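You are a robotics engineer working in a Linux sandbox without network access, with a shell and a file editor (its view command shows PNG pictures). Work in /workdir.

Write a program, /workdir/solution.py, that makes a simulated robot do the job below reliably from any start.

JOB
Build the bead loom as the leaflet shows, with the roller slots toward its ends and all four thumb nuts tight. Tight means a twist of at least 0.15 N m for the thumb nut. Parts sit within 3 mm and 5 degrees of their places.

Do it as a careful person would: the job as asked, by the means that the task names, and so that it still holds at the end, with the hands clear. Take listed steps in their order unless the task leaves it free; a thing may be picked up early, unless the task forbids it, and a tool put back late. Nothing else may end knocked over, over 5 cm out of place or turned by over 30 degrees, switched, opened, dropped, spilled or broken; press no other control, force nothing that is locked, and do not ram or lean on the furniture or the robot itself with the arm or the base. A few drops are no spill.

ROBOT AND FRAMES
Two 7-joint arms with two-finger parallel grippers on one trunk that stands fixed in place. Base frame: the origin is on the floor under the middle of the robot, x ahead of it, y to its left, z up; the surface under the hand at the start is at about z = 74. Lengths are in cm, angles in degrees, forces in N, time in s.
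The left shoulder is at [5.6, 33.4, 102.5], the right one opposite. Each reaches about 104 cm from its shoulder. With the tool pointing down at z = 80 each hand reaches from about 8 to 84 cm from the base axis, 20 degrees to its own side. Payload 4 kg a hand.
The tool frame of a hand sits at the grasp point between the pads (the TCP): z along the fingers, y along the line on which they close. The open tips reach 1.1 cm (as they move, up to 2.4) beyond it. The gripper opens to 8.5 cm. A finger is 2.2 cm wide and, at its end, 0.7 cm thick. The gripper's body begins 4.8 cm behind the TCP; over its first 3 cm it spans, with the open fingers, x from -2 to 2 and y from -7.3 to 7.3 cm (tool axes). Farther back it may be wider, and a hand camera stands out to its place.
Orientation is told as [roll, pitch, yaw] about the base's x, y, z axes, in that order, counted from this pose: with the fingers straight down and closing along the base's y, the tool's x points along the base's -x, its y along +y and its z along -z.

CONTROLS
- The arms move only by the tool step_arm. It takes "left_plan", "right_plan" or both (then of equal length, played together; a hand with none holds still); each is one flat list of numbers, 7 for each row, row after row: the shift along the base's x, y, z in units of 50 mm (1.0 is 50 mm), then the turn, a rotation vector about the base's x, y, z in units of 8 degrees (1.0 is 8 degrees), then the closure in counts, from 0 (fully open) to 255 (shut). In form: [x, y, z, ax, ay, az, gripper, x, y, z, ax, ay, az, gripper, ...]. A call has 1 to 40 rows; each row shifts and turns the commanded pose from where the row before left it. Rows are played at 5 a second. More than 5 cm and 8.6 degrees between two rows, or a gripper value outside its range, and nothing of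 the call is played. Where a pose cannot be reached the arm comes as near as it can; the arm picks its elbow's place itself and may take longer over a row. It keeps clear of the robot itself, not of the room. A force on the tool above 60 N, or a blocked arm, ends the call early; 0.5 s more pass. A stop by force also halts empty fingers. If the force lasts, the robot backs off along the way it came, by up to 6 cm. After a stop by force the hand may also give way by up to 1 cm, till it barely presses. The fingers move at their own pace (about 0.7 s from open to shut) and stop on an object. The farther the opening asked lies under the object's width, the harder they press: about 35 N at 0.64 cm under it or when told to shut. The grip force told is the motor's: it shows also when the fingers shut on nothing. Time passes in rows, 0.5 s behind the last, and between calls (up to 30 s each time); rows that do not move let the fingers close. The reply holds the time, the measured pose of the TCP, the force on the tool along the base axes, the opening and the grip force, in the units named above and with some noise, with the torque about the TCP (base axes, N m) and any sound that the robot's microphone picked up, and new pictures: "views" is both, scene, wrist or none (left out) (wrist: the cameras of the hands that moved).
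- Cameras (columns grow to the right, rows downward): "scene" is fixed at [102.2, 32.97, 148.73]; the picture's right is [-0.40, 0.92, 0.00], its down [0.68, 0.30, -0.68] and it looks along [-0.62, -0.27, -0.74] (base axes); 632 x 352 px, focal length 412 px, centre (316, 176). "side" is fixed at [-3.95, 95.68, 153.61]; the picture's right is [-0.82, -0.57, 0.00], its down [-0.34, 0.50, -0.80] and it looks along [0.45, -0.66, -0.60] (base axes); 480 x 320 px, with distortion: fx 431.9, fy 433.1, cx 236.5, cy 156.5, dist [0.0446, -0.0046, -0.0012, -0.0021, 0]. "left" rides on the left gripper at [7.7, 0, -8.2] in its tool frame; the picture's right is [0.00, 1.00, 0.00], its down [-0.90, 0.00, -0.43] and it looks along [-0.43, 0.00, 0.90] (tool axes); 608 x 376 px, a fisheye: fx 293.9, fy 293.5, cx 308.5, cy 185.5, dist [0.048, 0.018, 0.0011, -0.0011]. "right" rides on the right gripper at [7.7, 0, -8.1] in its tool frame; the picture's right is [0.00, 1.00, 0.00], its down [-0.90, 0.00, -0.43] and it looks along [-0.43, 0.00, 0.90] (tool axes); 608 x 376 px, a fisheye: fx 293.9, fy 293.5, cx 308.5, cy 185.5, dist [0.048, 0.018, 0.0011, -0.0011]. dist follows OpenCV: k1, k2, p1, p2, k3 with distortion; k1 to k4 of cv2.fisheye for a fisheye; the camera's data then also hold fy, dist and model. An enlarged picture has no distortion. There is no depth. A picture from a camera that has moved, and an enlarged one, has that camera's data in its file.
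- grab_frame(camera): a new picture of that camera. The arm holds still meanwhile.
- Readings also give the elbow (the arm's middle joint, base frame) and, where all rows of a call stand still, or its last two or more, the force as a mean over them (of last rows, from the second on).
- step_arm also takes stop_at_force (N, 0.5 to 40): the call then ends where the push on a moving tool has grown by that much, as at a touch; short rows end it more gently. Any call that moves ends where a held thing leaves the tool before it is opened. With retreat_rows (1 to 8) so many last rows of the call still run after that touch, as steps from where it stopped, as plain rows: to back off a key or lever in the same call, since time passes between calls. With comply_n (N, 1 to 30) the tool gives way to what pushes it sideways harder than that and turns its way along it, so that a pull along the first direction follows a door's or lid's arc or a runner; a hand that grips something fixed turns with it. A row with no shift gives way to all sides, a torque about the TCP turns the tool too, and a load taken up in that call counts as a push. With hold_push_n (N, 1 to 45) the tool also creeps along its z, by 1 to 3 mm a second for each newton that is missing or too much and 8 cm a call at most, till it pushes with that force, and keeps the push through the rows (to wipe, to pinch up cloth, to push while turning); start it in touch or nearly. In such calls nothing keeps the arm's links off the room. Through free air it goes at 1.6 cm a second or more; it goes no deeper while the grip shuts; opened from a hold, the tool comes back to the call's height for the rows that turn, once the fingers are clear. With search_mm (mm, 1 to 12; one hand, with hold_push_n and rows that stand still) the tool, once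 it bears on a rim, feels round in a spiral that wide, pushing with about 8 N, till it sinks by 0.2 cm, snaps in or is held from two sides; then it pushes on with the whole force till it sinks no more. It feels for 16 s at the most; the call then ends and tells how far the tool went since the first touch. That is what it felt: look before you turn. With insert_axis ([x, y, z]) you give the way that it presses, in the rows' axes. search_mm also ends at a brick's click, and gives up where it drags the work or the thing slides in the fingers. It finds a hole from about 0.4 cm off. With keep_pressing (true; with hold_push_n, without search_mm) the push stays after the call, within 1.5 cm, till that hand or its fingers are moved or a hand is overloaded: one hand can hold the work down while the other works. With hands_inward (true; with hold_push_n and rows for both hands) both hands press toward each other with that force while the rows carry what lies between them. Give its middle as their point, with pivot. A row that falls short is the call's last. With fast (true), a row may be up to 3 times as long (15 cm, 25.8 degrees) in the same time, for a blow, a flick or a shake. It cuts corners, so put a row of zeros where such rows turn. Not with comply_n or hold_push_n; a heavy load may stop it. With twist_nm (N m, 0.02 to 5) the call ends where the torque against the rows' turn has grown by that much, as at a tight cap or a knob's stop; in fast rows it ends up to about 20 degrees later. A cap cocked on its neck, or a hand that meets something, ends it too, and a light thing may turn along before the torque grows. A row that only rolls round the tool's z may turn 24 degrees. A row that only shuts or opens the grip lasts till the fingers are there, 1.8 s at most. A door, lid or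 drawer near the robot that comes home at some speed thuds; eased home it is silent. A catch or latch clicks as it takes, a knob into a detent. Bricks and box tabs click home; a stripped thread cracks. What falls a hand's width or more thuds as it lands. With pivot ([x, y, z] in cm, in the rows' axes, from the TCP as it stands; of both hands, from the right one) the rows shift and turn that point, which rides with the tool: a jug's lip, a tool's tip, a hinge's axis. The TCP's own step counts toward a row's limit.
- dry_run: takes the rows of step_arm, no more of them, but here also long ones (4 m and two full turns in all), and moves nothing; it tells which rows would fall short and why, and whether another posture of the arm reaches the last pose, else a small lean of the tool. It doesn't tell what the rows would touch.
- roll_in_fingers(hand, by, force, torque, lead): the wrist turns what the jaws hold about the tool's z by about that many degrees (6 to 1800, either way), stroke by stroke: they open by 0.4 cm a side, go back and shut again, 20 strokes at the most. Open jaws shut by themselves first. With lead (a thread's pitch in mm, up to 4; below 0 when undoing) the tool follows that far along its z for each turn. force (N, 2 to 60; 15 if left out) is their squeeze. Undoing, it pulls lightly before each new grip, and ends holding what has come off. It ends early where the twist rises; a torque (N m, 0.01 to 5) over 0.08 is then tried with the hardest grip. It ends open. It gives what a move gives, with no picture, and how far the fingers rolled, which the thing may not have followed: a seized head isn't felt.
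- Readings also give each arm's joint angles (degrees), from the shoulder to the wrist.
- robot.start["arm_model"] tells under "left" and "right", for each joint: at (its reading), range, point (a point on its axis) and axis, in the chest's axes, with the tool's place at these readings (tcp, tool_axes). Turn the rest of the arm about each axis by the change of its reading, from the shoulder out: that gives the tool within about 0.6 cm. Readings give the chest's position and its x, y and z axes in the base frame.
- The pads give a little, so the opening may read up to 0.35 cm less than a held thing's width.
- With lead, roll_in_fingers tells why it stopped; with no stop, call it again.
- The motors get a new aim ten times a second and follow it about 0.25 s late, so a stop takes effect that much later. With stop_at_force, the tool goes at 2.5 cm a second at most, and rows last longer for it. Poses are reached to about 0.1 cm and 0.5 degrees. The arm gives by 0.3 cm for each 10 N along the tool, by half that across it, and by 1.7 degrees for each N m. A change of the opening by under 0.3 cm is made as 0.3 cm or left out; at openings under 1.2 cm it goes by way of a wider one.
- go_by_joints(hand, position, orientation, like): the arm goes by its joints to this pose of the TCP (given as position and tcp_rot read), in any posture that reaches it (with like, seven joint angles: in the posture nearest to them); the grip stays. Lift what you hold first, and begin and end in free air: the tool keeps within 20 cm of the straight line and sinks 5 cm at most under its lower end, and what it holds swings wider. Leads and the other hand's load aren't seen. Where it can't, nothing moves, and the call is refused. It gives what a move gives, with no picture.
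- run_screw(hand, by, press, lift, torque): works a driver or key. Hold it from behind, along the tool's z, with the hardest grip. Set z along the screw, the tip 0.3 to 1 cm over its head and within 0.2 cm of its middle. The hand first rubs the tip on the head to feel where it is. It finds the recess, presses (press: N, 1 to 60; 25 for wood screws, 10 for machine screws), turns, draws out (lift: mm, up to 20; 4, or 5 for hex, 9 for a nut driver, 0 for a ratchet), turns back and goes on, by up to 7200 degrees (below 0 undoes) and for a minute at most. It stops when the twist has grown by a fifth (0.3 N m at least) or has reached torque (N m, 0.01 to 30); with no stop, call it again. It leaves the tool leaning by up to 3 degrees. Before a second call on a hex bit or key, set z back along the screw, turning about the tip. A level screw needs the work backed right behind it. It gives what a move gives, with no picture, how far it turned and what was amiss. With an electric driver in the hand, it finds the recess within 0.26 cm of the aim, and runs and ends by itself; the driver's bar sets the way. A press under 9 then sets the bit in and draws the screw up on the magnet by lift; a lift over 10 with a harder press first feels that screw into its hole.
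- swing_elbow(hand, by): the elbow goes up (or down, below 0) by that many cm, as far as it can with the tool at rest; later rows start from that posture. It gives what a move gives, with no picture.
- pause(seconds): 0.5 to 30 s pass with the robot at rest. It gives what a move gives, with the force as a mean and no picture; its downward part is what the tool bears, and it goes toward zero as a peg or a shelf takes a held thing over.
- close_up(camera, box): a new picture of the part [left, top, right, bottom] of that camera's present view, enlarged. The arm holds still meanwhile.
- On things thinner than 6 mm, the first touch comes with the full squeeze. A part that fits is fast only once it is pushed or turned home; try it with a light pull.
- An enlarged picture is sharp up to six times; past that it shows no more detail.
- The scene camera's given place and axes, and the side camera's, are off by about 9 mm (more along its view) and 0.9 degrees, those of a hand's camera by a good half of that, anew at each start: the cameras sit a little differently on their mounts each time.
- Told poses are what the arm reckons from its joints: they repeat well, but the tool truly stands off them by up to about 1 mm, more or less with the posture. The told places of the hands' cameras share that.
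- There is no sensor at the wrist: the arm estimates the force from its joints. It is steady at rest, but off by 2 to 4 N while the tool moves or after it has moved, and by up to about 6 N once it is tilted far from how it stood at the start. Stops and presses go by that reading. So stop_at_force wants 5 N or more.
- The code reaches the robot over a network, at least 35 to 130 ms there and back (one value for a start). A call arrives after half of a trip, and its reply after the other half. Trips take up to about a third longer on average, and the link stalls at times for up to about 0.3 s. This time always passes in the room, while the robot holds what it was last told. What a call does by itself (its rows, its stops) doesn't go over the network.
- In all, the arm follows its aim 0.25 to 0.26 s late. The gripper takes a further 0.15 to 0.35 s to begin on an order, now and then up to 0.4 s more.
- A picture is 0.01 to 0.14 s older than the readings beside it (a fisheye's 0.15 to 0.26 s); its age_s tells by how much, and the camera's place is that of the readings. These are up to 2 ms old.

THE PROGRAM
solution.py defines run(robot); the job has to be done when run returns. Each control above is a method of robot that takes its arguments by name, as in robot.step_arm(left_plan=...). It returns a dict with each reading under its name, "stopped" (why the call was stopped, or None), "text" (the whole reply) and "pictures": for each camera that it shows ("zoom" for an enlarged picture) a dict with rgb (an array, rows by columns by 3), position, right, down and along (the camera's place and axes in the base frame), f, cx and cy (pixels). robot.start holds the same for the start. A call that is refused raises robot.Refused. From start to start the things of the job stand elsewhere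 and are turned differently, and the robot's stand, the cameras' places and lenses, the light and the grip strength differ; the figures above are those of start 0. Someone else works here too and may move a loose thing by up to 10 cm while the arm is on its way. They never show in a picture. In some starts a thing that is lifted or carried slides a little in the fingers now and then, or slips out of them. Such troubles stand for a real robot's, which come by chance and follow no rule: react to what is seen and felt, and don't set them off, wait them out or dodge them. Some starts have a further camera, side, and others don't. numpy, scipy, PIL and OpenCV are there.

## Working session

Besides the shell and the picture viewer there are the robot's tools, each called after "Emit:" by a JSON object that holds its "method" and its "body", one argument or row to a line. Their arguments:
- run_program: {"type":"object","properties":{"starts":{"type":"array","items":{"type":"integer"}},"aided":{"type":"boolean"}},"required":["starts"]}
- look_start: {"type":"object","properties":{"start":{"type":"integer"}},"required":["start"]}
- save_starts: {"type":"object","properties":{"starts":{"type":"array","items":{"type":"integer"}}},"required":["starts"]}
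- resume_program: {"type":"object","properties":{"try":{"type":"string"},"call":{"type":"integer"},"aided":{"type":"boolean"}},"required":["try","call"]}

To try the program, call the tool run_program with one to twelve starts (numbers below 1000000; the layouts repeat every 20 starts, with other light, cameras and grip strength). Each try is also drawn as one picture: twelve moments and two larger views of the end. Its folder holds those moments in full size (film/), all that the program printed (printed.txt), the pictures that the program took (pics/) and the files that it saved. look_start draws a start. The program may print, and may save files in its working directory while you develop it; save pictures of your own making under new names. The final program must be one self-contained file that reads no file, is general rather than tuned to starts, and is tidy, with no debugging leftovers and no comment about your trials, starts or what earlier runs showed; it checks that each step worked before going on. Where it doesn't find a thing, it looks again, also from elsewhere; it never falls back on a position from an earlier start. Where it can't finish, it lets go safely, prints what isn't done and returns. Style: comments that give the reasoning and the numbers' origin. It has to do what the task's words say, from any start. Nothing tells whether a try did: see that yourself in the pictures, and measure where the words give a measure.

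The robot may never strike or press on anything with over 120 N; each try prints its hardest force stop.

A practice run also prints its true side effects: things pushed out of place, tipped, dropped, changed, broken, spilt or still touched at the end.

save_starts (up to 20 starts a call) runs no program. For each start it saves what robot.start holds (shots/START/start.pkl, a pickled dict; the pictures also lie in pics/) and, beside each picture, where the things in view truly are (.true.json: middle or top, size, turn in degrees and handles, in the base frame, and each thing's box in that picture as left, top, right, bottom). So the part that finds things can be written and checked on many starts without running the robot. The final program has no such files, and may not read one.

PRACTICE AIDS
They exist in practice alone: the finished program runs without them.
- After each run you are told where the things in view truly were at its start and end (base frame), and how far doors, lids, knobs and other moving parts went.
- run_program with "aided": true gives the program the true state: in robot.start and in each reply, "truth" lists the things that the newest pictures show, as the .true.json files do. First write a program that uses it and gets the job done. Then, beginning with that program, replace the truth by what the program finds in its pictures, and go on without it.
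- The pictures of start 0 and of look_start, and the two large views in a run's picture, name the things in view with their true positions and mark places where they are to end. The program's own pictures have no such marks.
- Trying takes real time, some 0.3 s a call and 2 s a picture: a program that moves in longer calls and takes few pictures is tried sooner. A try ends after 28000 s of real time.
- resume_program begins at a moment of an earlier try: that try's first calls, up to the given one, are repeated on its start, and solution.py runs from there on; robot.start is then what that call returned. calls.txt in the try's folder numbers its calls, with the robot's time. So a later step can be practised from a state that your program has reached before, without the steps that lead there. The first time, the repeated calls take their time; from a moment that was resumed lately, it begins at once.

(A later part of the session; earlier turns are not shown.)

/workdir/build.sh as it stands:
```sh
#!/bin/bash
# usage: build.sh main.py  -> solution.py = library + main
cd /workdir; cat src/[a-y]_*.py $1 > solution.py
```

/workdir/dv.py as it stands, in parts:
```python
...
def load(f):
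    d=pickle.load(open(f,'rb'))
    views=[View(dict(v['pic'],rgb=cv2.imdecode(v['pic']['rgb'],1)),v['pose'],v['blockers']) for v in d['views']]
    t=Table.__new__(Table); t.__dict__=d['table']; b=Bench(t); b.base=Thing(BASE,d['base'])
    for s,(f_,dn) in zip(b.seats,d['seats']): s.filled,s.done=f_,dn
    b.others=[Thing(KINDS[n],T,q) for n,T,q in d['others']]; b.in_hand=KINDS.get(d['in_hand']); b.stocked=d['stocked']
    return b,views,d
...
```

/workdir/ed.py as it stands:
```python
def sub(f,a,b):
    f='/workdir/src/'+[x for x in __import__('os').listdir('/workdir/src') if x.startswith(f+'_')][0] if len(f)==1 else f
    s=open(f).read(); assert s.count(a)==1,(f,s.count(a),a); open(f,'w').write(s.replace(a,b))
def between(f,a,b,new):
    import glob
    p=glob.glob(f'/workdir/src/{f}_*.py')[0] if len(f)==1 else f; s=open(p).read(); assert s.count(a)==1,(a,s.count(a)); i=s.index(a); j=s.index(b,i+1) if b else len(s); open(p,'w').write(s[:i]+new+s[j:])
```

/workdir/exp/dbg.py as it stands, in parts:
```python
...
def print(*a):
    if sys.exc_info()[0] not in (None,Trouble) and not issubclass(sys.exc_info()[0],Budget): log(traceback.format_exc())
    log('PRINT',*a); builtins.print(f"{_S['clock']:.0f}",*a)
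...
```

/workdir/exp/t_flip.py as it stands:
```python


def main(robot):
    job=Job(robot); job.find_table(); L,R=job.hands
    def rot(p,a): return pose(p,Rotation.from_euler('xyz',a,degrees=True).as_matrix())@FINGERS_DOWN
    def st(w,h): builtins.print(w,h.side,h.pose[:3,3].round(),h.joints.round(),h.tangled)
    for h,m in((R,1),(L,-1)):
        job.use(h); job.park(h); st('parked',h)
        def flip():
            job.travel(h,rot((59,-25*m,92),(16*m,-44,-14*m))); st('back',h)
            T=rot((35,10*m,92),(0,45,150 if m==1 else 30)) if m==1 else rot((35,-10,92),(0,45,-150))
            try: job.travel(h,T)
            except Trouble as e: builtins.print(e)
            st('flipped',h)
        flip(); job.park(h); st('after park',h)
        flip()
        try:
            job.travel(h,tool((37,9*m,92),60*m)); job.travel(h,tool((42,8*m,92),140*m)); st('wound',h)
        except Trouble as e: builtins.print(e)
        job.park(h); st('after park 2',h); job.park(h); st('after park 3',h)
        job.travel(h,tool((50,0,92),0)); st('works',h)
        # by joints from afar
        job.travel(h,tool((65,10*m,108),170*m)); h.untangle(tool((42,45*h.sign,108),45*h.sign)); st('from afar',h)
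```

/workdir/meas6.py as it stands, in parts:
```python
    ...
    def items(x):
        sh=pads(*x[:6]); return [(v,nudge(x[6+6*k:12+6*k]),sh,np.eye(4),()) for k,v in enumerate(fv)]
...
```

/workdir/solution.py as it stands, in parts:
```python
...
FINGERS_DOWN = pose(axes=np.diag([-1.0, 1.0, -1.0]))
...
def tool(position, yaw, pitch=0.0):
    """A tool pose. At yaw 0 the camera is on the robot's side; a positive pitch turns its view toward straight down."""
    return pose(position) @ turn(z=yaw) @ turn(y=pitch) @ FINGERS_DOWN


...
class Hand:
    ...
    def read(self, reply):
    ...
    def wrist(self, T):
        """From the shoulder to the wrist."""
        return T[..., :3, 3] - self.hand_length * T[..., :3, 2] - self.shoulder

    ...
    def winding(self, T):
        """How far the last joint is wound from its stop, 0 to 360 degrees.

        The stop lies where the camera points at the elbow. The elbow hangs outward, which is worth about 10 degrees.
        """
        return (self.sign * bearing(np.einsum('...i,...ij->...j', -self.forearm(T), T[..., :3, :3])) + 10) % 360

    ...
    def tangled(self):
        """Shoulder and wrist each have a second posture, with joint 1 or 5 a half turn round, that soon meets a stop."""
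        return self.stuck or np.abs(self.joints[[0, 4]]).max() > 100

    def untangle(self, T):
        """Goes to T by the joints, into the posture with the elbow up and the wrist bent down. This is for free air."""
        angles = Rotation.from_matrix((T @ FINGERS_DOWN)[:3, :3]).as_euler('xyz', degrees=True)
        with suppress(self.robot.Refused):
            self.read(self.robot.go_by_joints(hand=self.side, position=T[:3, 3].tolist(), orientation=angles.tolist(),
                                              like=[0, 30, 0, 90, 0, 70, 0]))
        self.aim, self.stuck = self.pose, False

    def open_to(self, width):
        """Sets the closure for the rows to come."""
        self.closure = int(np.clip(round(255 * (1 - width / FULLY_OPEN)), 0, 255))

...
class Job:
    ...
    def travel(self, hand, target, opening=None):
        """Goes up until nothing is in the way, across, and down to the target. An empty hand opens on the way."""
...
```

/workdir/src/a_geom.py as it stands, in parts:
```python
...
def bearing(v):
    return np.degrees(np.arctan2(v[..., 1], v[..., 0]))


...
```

```bash
cd /workdir && cat ed.py && cat summ.py && cat src/g_plan.py
```

```text
def sub(f,a,b):
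    f='/workdir/src/'+[x for x in __import__('os').listdir('/workdir/src') if x.startswith(f+'_')][0] if len(f)==1 else f
    s=open(f).read(); assert s.count(a)==1,(f,s.count(a),a); open(f,'w').write(s.replace(a,b))
def between(f,a,b,new):
    import glob
    p=glob.glob(f'/workdir/src/{f}_*.py')[0] if len(f)==1 else f; s=open(p).read(); assert s.count(a)==1,(a,s.count(a)); i=s.index(a); j=s.index(b,i+1) if b else len(s); open(p,'w').write(s[:i]+new+s[j:])
import sys,re,glob,numpy as np
for run in sys.argv[1:]:
  for d in sorted(glob.glob(f'/workdir/runs/{run}*')):
    try: L=open(d+'/log.txt').read().split('\n')
    except: continue
    sh={}
    for l in L:
        m=re.search(r'(see_\w+|calibrate) \[.*sh ([\d.]+)',l)
        if m: sh.setdefault(m[1],[]).append(float(m[2]))
    print(d.split('/')[-1],L[-2].strip(),{k:(min(v),round(float(np.median(v)),2),len(v)) for k,v in sh.items()})
    for l in L:
        if 'PRINT' in l or 'Error' in l or ('step_arm' in l and 'FORCE' not in l and 'TWIST' not in l) or 'dry_run' in l or ("'stop_at_force': 10" in l): print('    ',l.strip()[:260])


# ---------------------------------------------------------------------------
# Choosing how to take a part and where to put it
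# ---------------------------------------------------------------------------

TOUCH = 0.15       # cm that the hand keeps from everything: about what the things' places are good to
COMFORT = 0.6      # cm that it likes to keep
HOPELESS = 30      # no tool pose that costs this much is used; the greatest lean costs 6.5, and so does a failed try
MOST_LEAN = 58     # degrees; a quarter turn of a part takes 55 one way and 35 on the camera's side


class Grip:
    """The tool's pose in a part's frame, the point and width that the pads take, and the opening round it."""

    def __init__(self, T, point, width, opening, cost):
        self.pose, self.point, self.width, self.opening, self.cost = T, point, width, opening, cost

    def skin(self, part_pose):
        return apply(part_pose @ self.pose, skin(self.opening, self.width))

    def raised(self, part_pose, lift):
        """The same grip higher up on a part at this pose, or None if the pads would then miss their point."""
        T = shift(*(lift * part_pose[2, :3])) @ self.pose
        x, _, z = apply(inverse(T), self.point)
        if abs(x) < 0.9 and z < tip_reach(self.width) - 0.02:
            return Grip(T, self.point, self.width, self.opening, self.cost + 2 * lift)
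        return None


@lru_cache(None)
def grips_of(kind):
    """All grips of a kind: each hold from every side, in steps of 5 degrees about the line on which the pads close."""
    grips = {}
    for (point, axis, width, past, cost), twin, sign in product(kind.holds, kind.twins, (1, -1)):
        across = unit(np.cross(axis, UP if abs(axis[2]) < 0.5 else X))
        start = twin @ pose(point, np.column_stack([across, sign * axis, np.cross(across, sign * axis)]))
        for about, (spare, extra) in product(range(0, 360, 5), ((1.2, 0), (0.6, 3))):
            T = start @ turn(y=about) @ shift(z=past - tip_reach(width))
            grips[(*np.round(T[:3].ravel(), 2), spare)] = Grip(T, start[:3, 3], width, width + spare, cost + extra)
    return list(grips.values())


class Move:
    """One hand's way to take a part with a grip and leave it at a goal pose."""

    def __init__(self, hand, part, grip, goal, cost):
        self.hand, self.part, self.grip, self.goal, self.cost = hand, part, grip, goal, cost


class Planner:
    """Plans for one part, with everything else where the bench has it."""

    def __init__(self, bench, part, hands, failures):
        self.bench, self.kind, self.hands, self.failures = bench, part.kind, hands, failures
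        self.things = bench.things(but=[part])
        self.hard = Relief(bench.table.z + TOUCH, self.things, TOUCH)
        self.soft = Relief(bench.table.z, self.things, COMFORT)

    def effort(self, hand, tools):
        """What tool poses cost, counting the way down to them and the like poses that have failed before."""
        lean = lean_of(tools)
        cost = hand.strain(tools) + hand.strain(shift(z=10) @ tools) + (lean / 25) ** 2 + lean / 50
        for side, T, penalty in self.failures:
            near = np.linalg.norm(tools[:, :3, 3] - T[:3, 3], axis=1) < 1.5
            cost += penalty * (side == hand.side) * (near & (np.abs(tools[:, :3, :3] - T[:3, :3]).max((1, 2)) < 0.2))
        return np.where((lean < MOST_LEAN) & (cost < HOPELESS), cost, np.inf)

    def clear(self, grip, T):
        """The grip, raised as far as the things round a part at T need, and what their nearness costs."""
        lift = -self.hard.clearance(grip.skin(T))
        grip = grip.raised(T, lift + 0.01) if lift > 0 else grip
        if not grip:
            return None, np.inf
        return grip, 2.0 * (self.soft.clearance(grip.skin(T)) < 0)

    def takes(self, part):
        """For each hand the grips with which it can take the part, with their costs."""
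        grips = grips_of(self.kind)
        tools = part.pose @ np.array([grip.pose for grip in grips])
        efforts = {hand: self.effort(hand, tools) for hand in self.hands}
        takes = {hand: [] for hand in self.hands}
        for i in np.flatnonzero(np.isfinite(np.min(list(efforts.values()), axis=0))):
            grip, crowding = self.clear(grips[i], part.pose)
            if grip and not self.kind.shape.contains(grip.skin(np.eye(4)), TOUCH).any():
                for hand in self.hands:
                    takes[hand].append((grip, efforts[hand][i] + crowding))
        return {hand: found for hand, found in takes.items() if found}

    def move(self, part, takes, goal, to_screw=False):
        """The cheapest move of the part to the goal, or None.

        A nut that is to be screwed on has to be held from straight above, with the wrist wound back.
        """
        options = []
        for (hand, found), twin in product(takes.items(), self.kind.twins):
            tools = goal @ twin @ np.array([grip.pose for grip, _ in found])
            costs = self.effort(hand, tools) + [grip.cost + cost for grip, cost in found]
            if to_screw:
                costs += np.where(lean_of(tools) < 3, np.abs(hand.winding(tools) - wound_back(hand)) / 30, np.inf)
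            options += [(costs[i], hand, *found[i], goal @ twin) for i in np.flatnonzero(np.isfinite(costs))]
        best = None
        for cost, hand, grip, _, T in sorted(options, key=lambda option: option[0]):
            if best and cost >= best.cost:
                break
            final, crowding = self.clear(grip, T)
            if final and self.hard.clearance(final.skin(part.pose)) >= 0:
                cost += crowding + final.cost - grip.cost
                if not best or cost < best.cost:
                    best = Move(hand, part, final, T, cost)
        return best

    def free_spots(self):
        """Bare places of the table with room all round, those in front of the robot first."""
        table = self.bench.table
        spots = lattice(1.0, table.z)
        free = (table.bare > 0) & table.holds(spots, 2) & (self.soft.under(spots) <= table.z + 0.01)
        room = cv2.distanceTransform(free.astype(np.uint8), cv2.DIST_L2, 5)
        worth = np.minimum(room, 8) - 0.2 * np.linalg.norm(spots[..., :2] - [48, 0], axis=2)
        worth[room < self.kind.radius / 2 + 1.5] = -np.inf
        for _ in range(12):
            spot = spots.reshape(-1, 3)[worth.argmax()]
            if np.isfinite(worth.max()):
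                yield spot
            worth[np.linalg.norm(spots - spot, axis=2) < 6] = -np.inf

    def drag(self, part):
        """For a part that no grip gets on with: a way to draw it to where it has more room, with shut tips on its top.

        Returns the hand (None if there is no way), its pose at the touch, and the shift.
        """
        table, probes, hand_skin = self.bench.table, apply(part.pose, self.kind.probes), skin(0, 0)
        floor, top = Relief(table.z, self.things), Relief(table.z, [part])
        level = np.abs(floor.heights - probes[:, 2].min()) < 0.4
        room = cv2.distanceTransform(level.astype(np.uint8), cv2.DIST_L2, 5) * floor.CELL
        touches = [tool(part.middle, yaw) for yaw in range(0, 360, 30)]
        touches = np.array([shift(z=-top.clearance(apply(T, hand_skin))) @ T for T in touches])
        options = []
        for way_out, length in product(circle(0, 0, 0, 1, 16), (3, 5, 8)):
            steps = np.arange(0.5, length + 0.1, 0.5)[:, None, None] * way_out
            if floor.clearance(probes + steps) < -0.4 or not table.holds(probes + steps[-1], 2).all():
                continue
            gain = min(room[floor.cells(probes + steps[-1])].min(), 3) - 0.1 * length
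            for hand in self.hands:
                efforts = self.effort(hand, touches) + self.effort(hand, pose(length * way_out) @ touches)
                options += [(e / 10 - gain, hand, T, steps) for e, T in zip(efforts, touches) if np.isfinite(e)]
        for _, hand, T, steps in sorted(options, key=lambda option: option[0]):
            if self.hard.clearance(apply(T, hand_skin) + steps) > 0:
                return hand, T, steps[-1, 0]
        return None, None, None

    def set_downs(self, part, takes, spot, most_flips):
        """The moves that leave the part on this spot, at most so many flips from the way it is built in."""
        moves = []
        for rest, flips, yaws in self.kind.rests:
            for yaw in range(*yaws, 30) if flips <= most_flips else ():
                goal = pose(spot) @ turn(z=yaw) @ shift(*-apply(rest, self.kind.marks[0])[:2]) @ rest
                if self.soft.under(apply(goal, self.kind.shape.corners)).max() <= spot[2] + 0.01:
                    moves.append(self.move(part, takes, goal))
        return sorted(filter(None, moves), key=lambda move: move.cost)

    def stopover(self, part, takes, goal):
        """A move that sets the part down where a new grip gets it to the goal, or a flip nearer to that.

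        If it can't be flipped from where it lies, it is first carried as it is to a place with more room.
        """
        flips = self.kind.flips(part.pose)
        for most_flips, spot in product(sorted({max(flips - 1, 0), flips}), list(self.free_spots())):
            options = []
            for move in self.set_downs(part, takes, spot, most_flips)[:5]:
                there = Thing(self.kind, move.goal)
                ways, left = self.takes(there), self.kind.flips(there.pose)
                direct = self.move(there, ways, goal, self.kind is NUT)
                onward = [direct] if direct else self.set_downs(there, ways, spot, left - 1)
                options += [(move.cost + onward[0].cost + 10 * (not direct), move)] if onward else []
            if options:
                return min(options, key=lambda option: option[0])[1]
        return None


# Degrees that a nut is turned in one grip. That keeps 60 clear of the wrist's stop at both ends, and the half flat
# over seven shows whether the nut has followed.
STROKE = 225


def wound_back(hand):
    """The winding at which a clockwise stroke begins."""
    return 180 + hand.sign * STROKE / 2
```

```bash
cd /workdir && PYTHONPATH=. python3 - <<'E'
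from ed import *
sub('e','"""Shoulder and wrist each have a second posture, with joint 1 or 5 a half turn round, that soon meets a stop."""','"""Shoulder and wrist each have a second posture, with joint 1 or 5 a half turn round. It soon meets a stop."""')
E
./build.sh "exp/dbg.py exp/t_flip.py" && python3 -m py_compile solution.py && awk 'length>120{print FILENAME": "FNR": "length}' src/*.py; echo ok
```

```text
ok
```

Emit:
{"method": "run_program", "body": {
  "starts": [6],
  "aided": true
}}

```text
start 6: the program ran to its end; ended at 105 s after 28 calls; force stops 0; side effects: none; picture: runs/032_start6/film.png
truly, at the start (base frame, cm): loom base middle [48.3, 0.6, 75.0], turned -88.0 degrees; loom cheek middle [34.3, 29.1, 79.0], turned -95.0 degrees; loom cheek middle [39.9, 28.6, 79.0], turned -95.0 degrees; loom cheek middle [45.5, 28.1, 79.0], turned -95.0 degrees; loom cheek middle [51.0, 27.6, 79.0], turned -95.0 degrees; warp roller middle [58.0, -2.0, 75.2], turned -2.0 degrees; warp comb middle [31.6, -8.7, 74.9], turned -116.0 degrees; warp roller middle [44.9, -22.7, 75.8], turned 4.0 degrees; warp comb middle [36.9, -33.7, 74.9], turned -135.0 degrees; thumb nut middle [29.8, -0.2, 75.0], turned -161.0 degrees; thumb nut middle [33.4, 11.2, 75.0], turned -164.0 degrees; thumb nut middle [49.9, -36.0, 75.0], turned 75.0 degrees; thumb nut middle [26.8, 5.9, 75.0], turned 148.0 degrees; leaflet middle [71.1, -1.3, 87.3], turned -90.0 degrees; roller rest middle [50.8, -23.8, 74.5], turned -103.0 degrees; cheek rack middle [42.7, 28.3, 74.8], turned -95.0 degrees
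truly, at the end (base frame, cm): loom base middle [48.3, 0.6, 75.0], turned -88.0 degrees; loom cheek middle [34.3, 29.1, 79.0], turned -95.0 degrees; loom cheek middle [39.9, 28.6, 79.0], turned -95.0 degrees; loom cheek middle [45.5, 28.1, 79.0], turned -95.0 degrees; loom cheek middle [51.0, 27.6, 79.0], turned -95.0 degrees; warp roller middle [58.0, -2.0, 75.2], turned -2.0 degrees; warp comb middle [31.6, -8.7, 74.9], turned -116.0 degrees; warp roller middle [44.9, -22.7, 75.8], turned 4.0 degrees; warp comb middle [36.9, -33.7, 74.9], turned -135.0 degrees; thumb nut middle [29.8, -0.2, 75.0], turned -161.0 degrees; thumb nut middle [33.4, 11.2, 75.0], turned -164.0 degrees; thumb nut middle [49.9, -36.0, 75.0], turned 75.0 degrees; thumb nut middle [26.8, 5.9, 75.0], turned 148.0 degrees; leaflet middle [71.1, -1.3, 87.3], turned -90.0 degrees; cheek rack middle [42.7, 28.3, 74.8], turned -95.0 degrees; leaflet middle [93.3, -1.0, 87.3], turned 90.0 degrees
parked right [ 42. -45. 103.] [-34.  12. -19.  97.   4.  72. 149.] False
back right [ 59. -25.  92.] [ 18.  23.  12. 129.  13. -19. 150.] False
flipped right [35. 10. 92.] [  94.   46.   27.   82.   26.   69. -116.] False
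after park right [ 42. -45. 103.] [-12.  11.   8.  97.  -2.  72. 155.] False
back right [ 59. -25.  92.] [ 14.  23.   7. 129.   7. -18. 156.] False
the right hand fell short
flipped right [40.  3. 92.] [  98.   40.   42.  102. -155.  -47. -175.] True
wound right [42.  8. 92.] [  24.   47.  -49.   75. -145.  -74.   66.] True
after park 2 right [ 42. -45. 108.] [105. -40.  79.  91.  39.  96. 111.] True
after park 3 right [ 42. -45. 103.] [ -68.   49. -102.   96.   48.   96.  101.] False
works right [50. -0. 92.] [  5.  62. -80.  74.  61.  89. 103.] False
py", line 2209, in main
    job.travel(h,tool((65,10*m,108),170*m)); h.untangle(tool((42,45*h.sign,108),45*h.sign)); st('from afar',h)
    ~~~~~~~~~~^^^^^^^^^^^^^^^^^^^^^^^^^^^^^
  File "solution.py", line 1563, in travel
    hand.follow(way(hand.aim, over, hand.spin(hand.aim, over), 3.0 if hand.load else 4.0))
    ~~~~~~~~~~~^^^^^^^^^^^^^^^^^^^^^^^^^^^^^^^^^^^^^^^^^^^^^^^^^^^^^^^^^^^^^^^^^^^^^^^^^^^
  File "solution.py", line 897, in follow
    raise Trouble(f'the {self.side} hand {"met something" if stopped else "fell short"}', self.pose[:3, 3])
<run_path>.Trouble: the right hand fell short
```

```bash
cd /workdir && cat runs/032_start6/joints.txt; cat runs/032_start6/log.txt | cut -c1-260; python3 - <<'E'
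import pickle
s=pickle.load(open('shots/0/start.pkl','rb'))
for side in ('left','right'):
    m=s['arm_model'][side]
    print(side); 
    for k,v in m.items(): print(' ',k,v)
E
```

```text
1 right [53, -12, 108] [0, 0, 0] [6, 33, -36, 61, 18, 91, 143] [28, -31, 138]
2 right [44, -22, 108] [0, 15, -10] [-10, 26, -36, 74, 6, 97, 146] [23, -37, 141]
4 right [44, -22, 108] [0, -10, -10] [-13, 8, -37, 94, 11, 71, 143] [11, -35, 144]
6 left [48, 26, 108] [0, 0, 0] [140, -44, 82, 84, 45, 100, 128] [29, 51, 133]
7 left [44, 22, 108] [0, 15, 10] [149, -46, 89, 76, 34, 107, 117] [32, 47, 132]
9 left [44, 22, 108] [0, -10, 10] [136, -34, 78, 97, 43, 88, 111] [23, 48, 138]
11 left [44, 22, 108] [0, -10, 10] [-34, 46, -109, 94, 53, 99, 100] [30, 51, 132]
12 left [42, 45, 103] [0, 0, 45] [-67, 53, -107, 96, 51, 100, 97] [18, 64, 128]
13 right [42, -45, 103] [0, 0, -45] [-34, 12, -19, 97, 4, 72, 149] [13, -38, 144]
14 right [59, -25, 92] [16, -44, -14] [18, 23, 12, 129, 13, -19, 150] [22, -29, 141]
15 right [35, 10, 92] [0, 45, 150] [94, 46, 27, 82, 26, 69, -116] [4, -2, 131]
16 right [42, -45, 103] [0, 0, -45] [-12, 11, 8, 97, -2, 72, 155] [14, -35, 144]
17 right [59, -25, 92] [16, -44, -14] [14, 23, 7, 129, 7, -18, 156] [22, -30, 141]
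18 right [46, -6, 92] [-41, -15, 62] [48, 27, -12, 118, -106, -48, -62] [19, -19, 140]
19 right [40, 3, 92] [42, -13, -98] [98, 40, 42, 102, -155, -47, -175] [3, -6, 134]
20 right [37, 9, 92] [0, 0, 60] [36, 38, -29, 81, -161, -66, -8] [27, -18, 136]
21 right [42, 8, 92] [0, 0, 140] [24, 47, -49, 75, -145, -74, 66] [34, -21, 132]
22 right [42, -28, 99] [0, 0, -101] [-32, 73, -125, 104, -118, -117, 176] [39, -56, 116]
23 right [42, -28, 100] [0, 0, -101] [-32, 72, -125, 103, -119, -118, 176] [39, -55, 116]
24 right [42, -45, 108] [0, 0, -45] [105, -40, 79, 91, 39, 96, 111] [14, -58, 135]
25 right [42, -45, 103] [0, 0, -45] [105, -42, 82, 99, 42, 89, 108] [14, -60, 134]
26 right [42, -45, 103] [0, 0, -45] [-68, 49, -102, 96, 48, 96, 101] [16, -63, 130]
27 right [50, 0, 92] [0, 0, 0] [5, 62, -80, 74, 61, 89, 103] [43, -31, 123]
28 right [60, 7, 103] [0, 0, -126] [35, 65, -54, 4, 53, 112, 16] [37, -12, 121]
     0 #0 find_table
    60 #19     step_arm {} ["right hand out of reach, approached as far as the arm can: row 21 (row 21: the arm would meet the robot's body; short by 0.6 cm and 7.0 degrees)"] [40.0, 2.94, 92.07] [0.8, 0.2, 0.4] 8.53
    73 #22     step_arm {} ['right hand out of reach, approached as far as the arm can: row 16 (row 16: joint 6, 7 at its end (1 is at the shoulder); short by 1.3 cm and 4.0 degrees)'] [41.88, -28.14, 99.48] [-0.6, 1.3, 0.0] 8.53
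    74 #23     step_arm {} ['right hand out of reach, approached as far as the arm can: row 2 (row 2: joint 6, 7 at its end (1 is at the shoulder); short by 0.9 cm and 0.0 degrees)'] [41.67, -28.01, 100.27] [-0.6, -0.5, -0.5] 8.53
   105 #28     step_arm {} ['right hand out of reach, approached as far as the arm can: row 17 (row 17: joint 4 at its end (1 is at the shoulder); short by 0.8 cm and 5.0 degrees)'] [59.74, 6.64, 102.57] [-0.3, 2.3, 0.4] 8.53
   105 #28 Traceback (most recent call last):
  File "solution.py", line 2183, in run
    try: (main if 'main' in globals() else _run)(Proxy(robot))
         ~~~~~~~~~~~~~~~~~~~~~~~~~~~~~~~~~~~~~~~^^^^^^^^^^^^^^
  File "solution.py", line 2209, in main
    job.travel(h,tool((65,10*m,108),170*m)); h.untangle(tool((42,45*h.sign,108),45*h.sign)); st('from afar',h)
    ~~~~~~~~~~^^^^^^^^^^^^^^^^^^^^^^^^^^^^^
  File "solution.py", line 1563, in travel
    hand.follow(way(hand.aim, over, hand.spin(hand.aim, over), 3.0 if hand.load else 4.0))
    ~~~~~~~~~~~^^^^^^^^^^^^^^^^^^^^^^^^^^^^^^^^^^^^^^^^^^^^^^^^^^^^^^^^^^^^^^^^^^^^^^^^^^^
  File "solution.py", line 897, in follow
    raise Trouble(f'the {self.side} hand {"met something" if stopped else "fell short"}', self.pose[:3, 3])
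<run_path>.Trouble: the right hand fell short

   105 #28 real 33
left
  at [-46.13, 30.08, -81.13, 86.26, 29.71, 88.75, 145.61]
  range [[-175.0, 175.0], [-126.0, 126.0], [-175.0, 175.0], [2.0, 145.0], [-175.0, 175.0], [-117.0, 117.0], [-175.0, 175.0]]
  point [[6.0, 33.0, -12.84], [5.61, 33.37, 0.0], [12.46, 41.42, 18.21], [19.46, 48.56, 36.73], [36.36, 36.34, 36.61], [45.1, 30.36, 36.39], [45.11, 30.34, 19.65]]
  axis [[0.0, 0.0, -1.0], [-0.721, 0.693, 0.0], [0.3473, 0.3613, 0.8654], [0.4814, 0.7232, -0.4952], [0.8257, -0.5637, -0.0207], [0.5639, 0.8259, 0.0004], [0.0012, -0.0003, -1.0]]
  slides [False, False, False, False, False, False, False]
  tcp [45.13, 30.33, 5.44]
  tool_axes [[-1.0, -0.0011, -0.0012], [-0.0011, 1.0, -0.0003], [0.0012, -0.0003, -1.0]]
right
  at [42.68, 21.89, -2.86, 90.83, 1.07, 67.24, 134.23]
  range [[-175.0, 175.0], [-126.0, 126.0], [-175.0, 175.0], [2.0, 145.0], [-175.0, 175.0], [-117.0, 117.0], [-175.0, 175.0]]
  point [[6.0, -33.0, -12.84], [6.36, -33.4, 0.0], [12.56, -28.55, 19.52], [17.88, -22.78, 39.05], [30.83, -8.55, 31.02], [37.64, -1.53, 26.93], [37.62, -1.49, 10.19]]
  axis [[0.0, 0.0, 1.0], [-0.6779, 0.7351, 0.0], [-0.2741, -0.2528, -0.9279], [-0.7111, 0.7028, 0.0186], [-0.6434, -0.6612, 0.3859], [-0.7163, 0.6978, 0.0014], [0.0002, -0.0018, 1.0]]
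  slides [False, False, False, False, False, False, False]
  tcp [37.62, -1.47, -4.02]
  tool_axes [[-1.0, 0.0003, 0.0002], [0.0003, 1.0, 0.0018], [-0.0002, 0.0018, -1.0]]
```

```bash
cd /workdir && PYTHONPATH=. python3 - <<'E'
from ed import *
between('e','    def untangle(self, T):','    def open_to(','''    def untangle(self, T):
        """Goes to T by the joints, into the posture with the elbow up and the wrist bent down. This is for free air."""
        angles = Rotation.from_matrix((T @ FINGERS_DOWN)[:3, :3]).as_euler('xyz', degrees=True)
        like = [-self.sign * bearing(self.wrist(T)), 20, 0, 90, 0, 70, 180 - self.winding(T)]
        with suppress(self.robot.Refused):
            self.read(self.robot.go_by_joints(hand=self.side, position=T[:3, 3].tolist(), orientation=angles.tolist(),
                                              like=[float(a) for a in like]))
        self.aim, self.stuck = self.pose, False

''')
sub('exp/t_flip.py',"job.travel(h,tool((65,10*m,108),170*m)); h.untangle","job.travel(h,tool((55,5*m,108),100*m)); h.untangle")
E
./build.sh "exp/dbg.py exp/t_flip.py" && python3 -m py_compile solution.py && awk 'length>120{print FILENAME": "FNR": "length}' src/*.py; grep -n "def bearing" -A6 src/a_geom.py
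```

```text
86:def bearing(v):
87-    return np.degrees(np.arctan2(v[..., 1], v[..., 0]))
88-
89-
90-def wrap(degrees):
91-    return (degrees + 180.0) % 360.0 - 180.0
92-
```

Emit:
{"method": "run_program", "body": {
  "starts": [6],
  "aided": true
}}

```text
start 6: the program ran to its end; ended at 214 s after 46 calls; force stops 0; side effects: none; picture: runs/033_start6/film.png
truly, at the start (base frame, cm): loom base middle [48.3, 0.6, 75.0], turned -88.0 degrees; loom cheek middle [34.3, 29.1, 79.0], turned -95.0 degrees; loom cheek middle [39.9, 28.6, 79.0], turned -95.0 degrees; loom cheek middle [45.5, 28.1, 79.0], turned -95.0 degrees; loom cheek middle [51.0, 27.6, 79.0], turned -95.0 degrees; warp roller middle [58.0, -2.0, 75.2], turned -2.0 degrees; warp comb middle [31.6, -8.7, 74.9], turned -116.0 degrees; warp roller middle [44.9, -22.7, 75.8], turned 4.0 degrees; warp comb middle [36.9, -33.7, 74.9], turned -135.0 degrees; thumb nut middle [29.8, -0.2, 75.0], turned -161.0 degrees; thumb nut middle [33.4, 11.2, 75.0], turned -164.0 degrees; thumb nut middle [49.9, -36.0, 75.0], turned 75.0 degrees; thumb nut middle [26.8, 5.9, 75.0], turned 148.0 degrees; leaflet middle [71.1, -1.3, 87.3], turned -90.0 degrees; roller rest middle [50.8, -23.8, 74.5], turned -103.0 degrees; cheek rack middle [42.7, 28.3, 74.8], turned -95.0 degrees
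truly, at the end (base frame, cm): loom base middle [48.3, 0.6, 75.0], turned -88.0 degrees; loom cheek middle [34.3, 29.1, 79.0], turned -95.0 degrees; loom cheek middle [39.9, 28.6, 79.0], turned -95.0 degrees; loom cheek middle [45.5, 28.1, 79.0], turned -95.0 degrees; loom cheek middle [51.0, 27.6, 79.0], turned -95.0 degrees; warp roller middle [58.0, -2.0, 75.2], turned -2.0 degrees; warp comb middle [31.6, -8.7, 74.9], turned -116.0 degrees; warp roller middle [44.9, -22.7, 75.8], turned 4.0 degrees; warp comb middle [36.9, -33.7, 74.9], turned -135.0 degrees; thumb nut middle [29.8, -0.2, 75.0], turned -161.0 degrees; thumb nut middle [33.4, 11.2, 75.0], turned -164.0 degrees; thumb nut middle [49.9, -36.0, 75.0], turned 75.0 degrees; thumb nut middle [26.8, 5.9, 75.0], turned 148.0 degrees; roller rest middle [50.8, -23.8, 74.5], turned -103.0 degrees; cheek rack middle [42.7, 28.3, 74.8], turned -95.0 degrees
parked right [ 42. -45. 103.] [-34.  12. -19.  96.   4.  72. 149.] False
back right [ 59. -25.  92.] [ 17.  23.  11. 129.  14. -18. 149.] False
flipped right [35. 10. 92.] [  92.   46.   23.   82. -151.  -70.   62.] True
after park right [ 42. -45. 103.] [-27.  12. -10.  97.   2.  72. 151.] False
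back right [ 59. -25.  92.] [ 14.  23.   8. 129.   9. -18. 154.] False
flipped right [35. 10. 92.] [  94.   46.   26.   82. -153.  -69.   64.] True
wound right [42.  8. 92.] [  25.   47.  -48.   75. -146.  -73.   68.] True
after park 2 right [ 42. -45. 108.] [-23.  10.  -5.  90.   1.  81. 153.] False
after park 3 right [ 42. -45. 103.] [-26.  11.  -9.  97.   2.  72. 152.] False
works right [50. -0. 92.] [ 23.  41. -25.  74.  17.  68. 131.] False
from afar right [ 42. -45. 108.] [-23.   9.  -5.  90.   1.  81. 153.] False
parked left [ 42.  45. 103.] [-10.  11.  11.  98.  -2.  72. 156.] False
back left [59. 25. 92.] [  30.   24.   27.  130. -151.   21.  -49.] True
the left hand fell short
flipped left [47.  7. 92.] [ 100.   39.   66.  122. -176.  -14. -160.] True
after park left [ 42.  45. 103.] [-26.  11.  -8.  97.   1.  72. 152.] False
back left [59. 25. 92.] [ -30.   35.  -54.  128.  -53.  -34. -133.] False
the left hand fell short
flipped left [52. 15. 92.] [  -8.   80. -106.  127.  -67. -117. -175.] True
wound left [42. -8. 92.] [  17.   71.  -95.   75. -107. -100.   46.] True
after park 2 left [ 42.  45. 108.] [-25.  10.  -8.  90.   1.  81. 152.] False
after park 3 left [ 42.  45. 103.] [-25.  12.  -8.  97.   2.  72. 152.] False
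works left [50.  0. 92.] [ 24.  41. -24.  74.  17.  68. 131.] False
from afar left [ 42.  45. 108.] [-23.  10.  -5.  90.   1.  81. 153.] False
```

```bash
cd /workdir && cp -r src old/src_033 && ./build.sh "exp/dbg.py" && python3 -m py_compile solution.py
```

```text
(no output)
```

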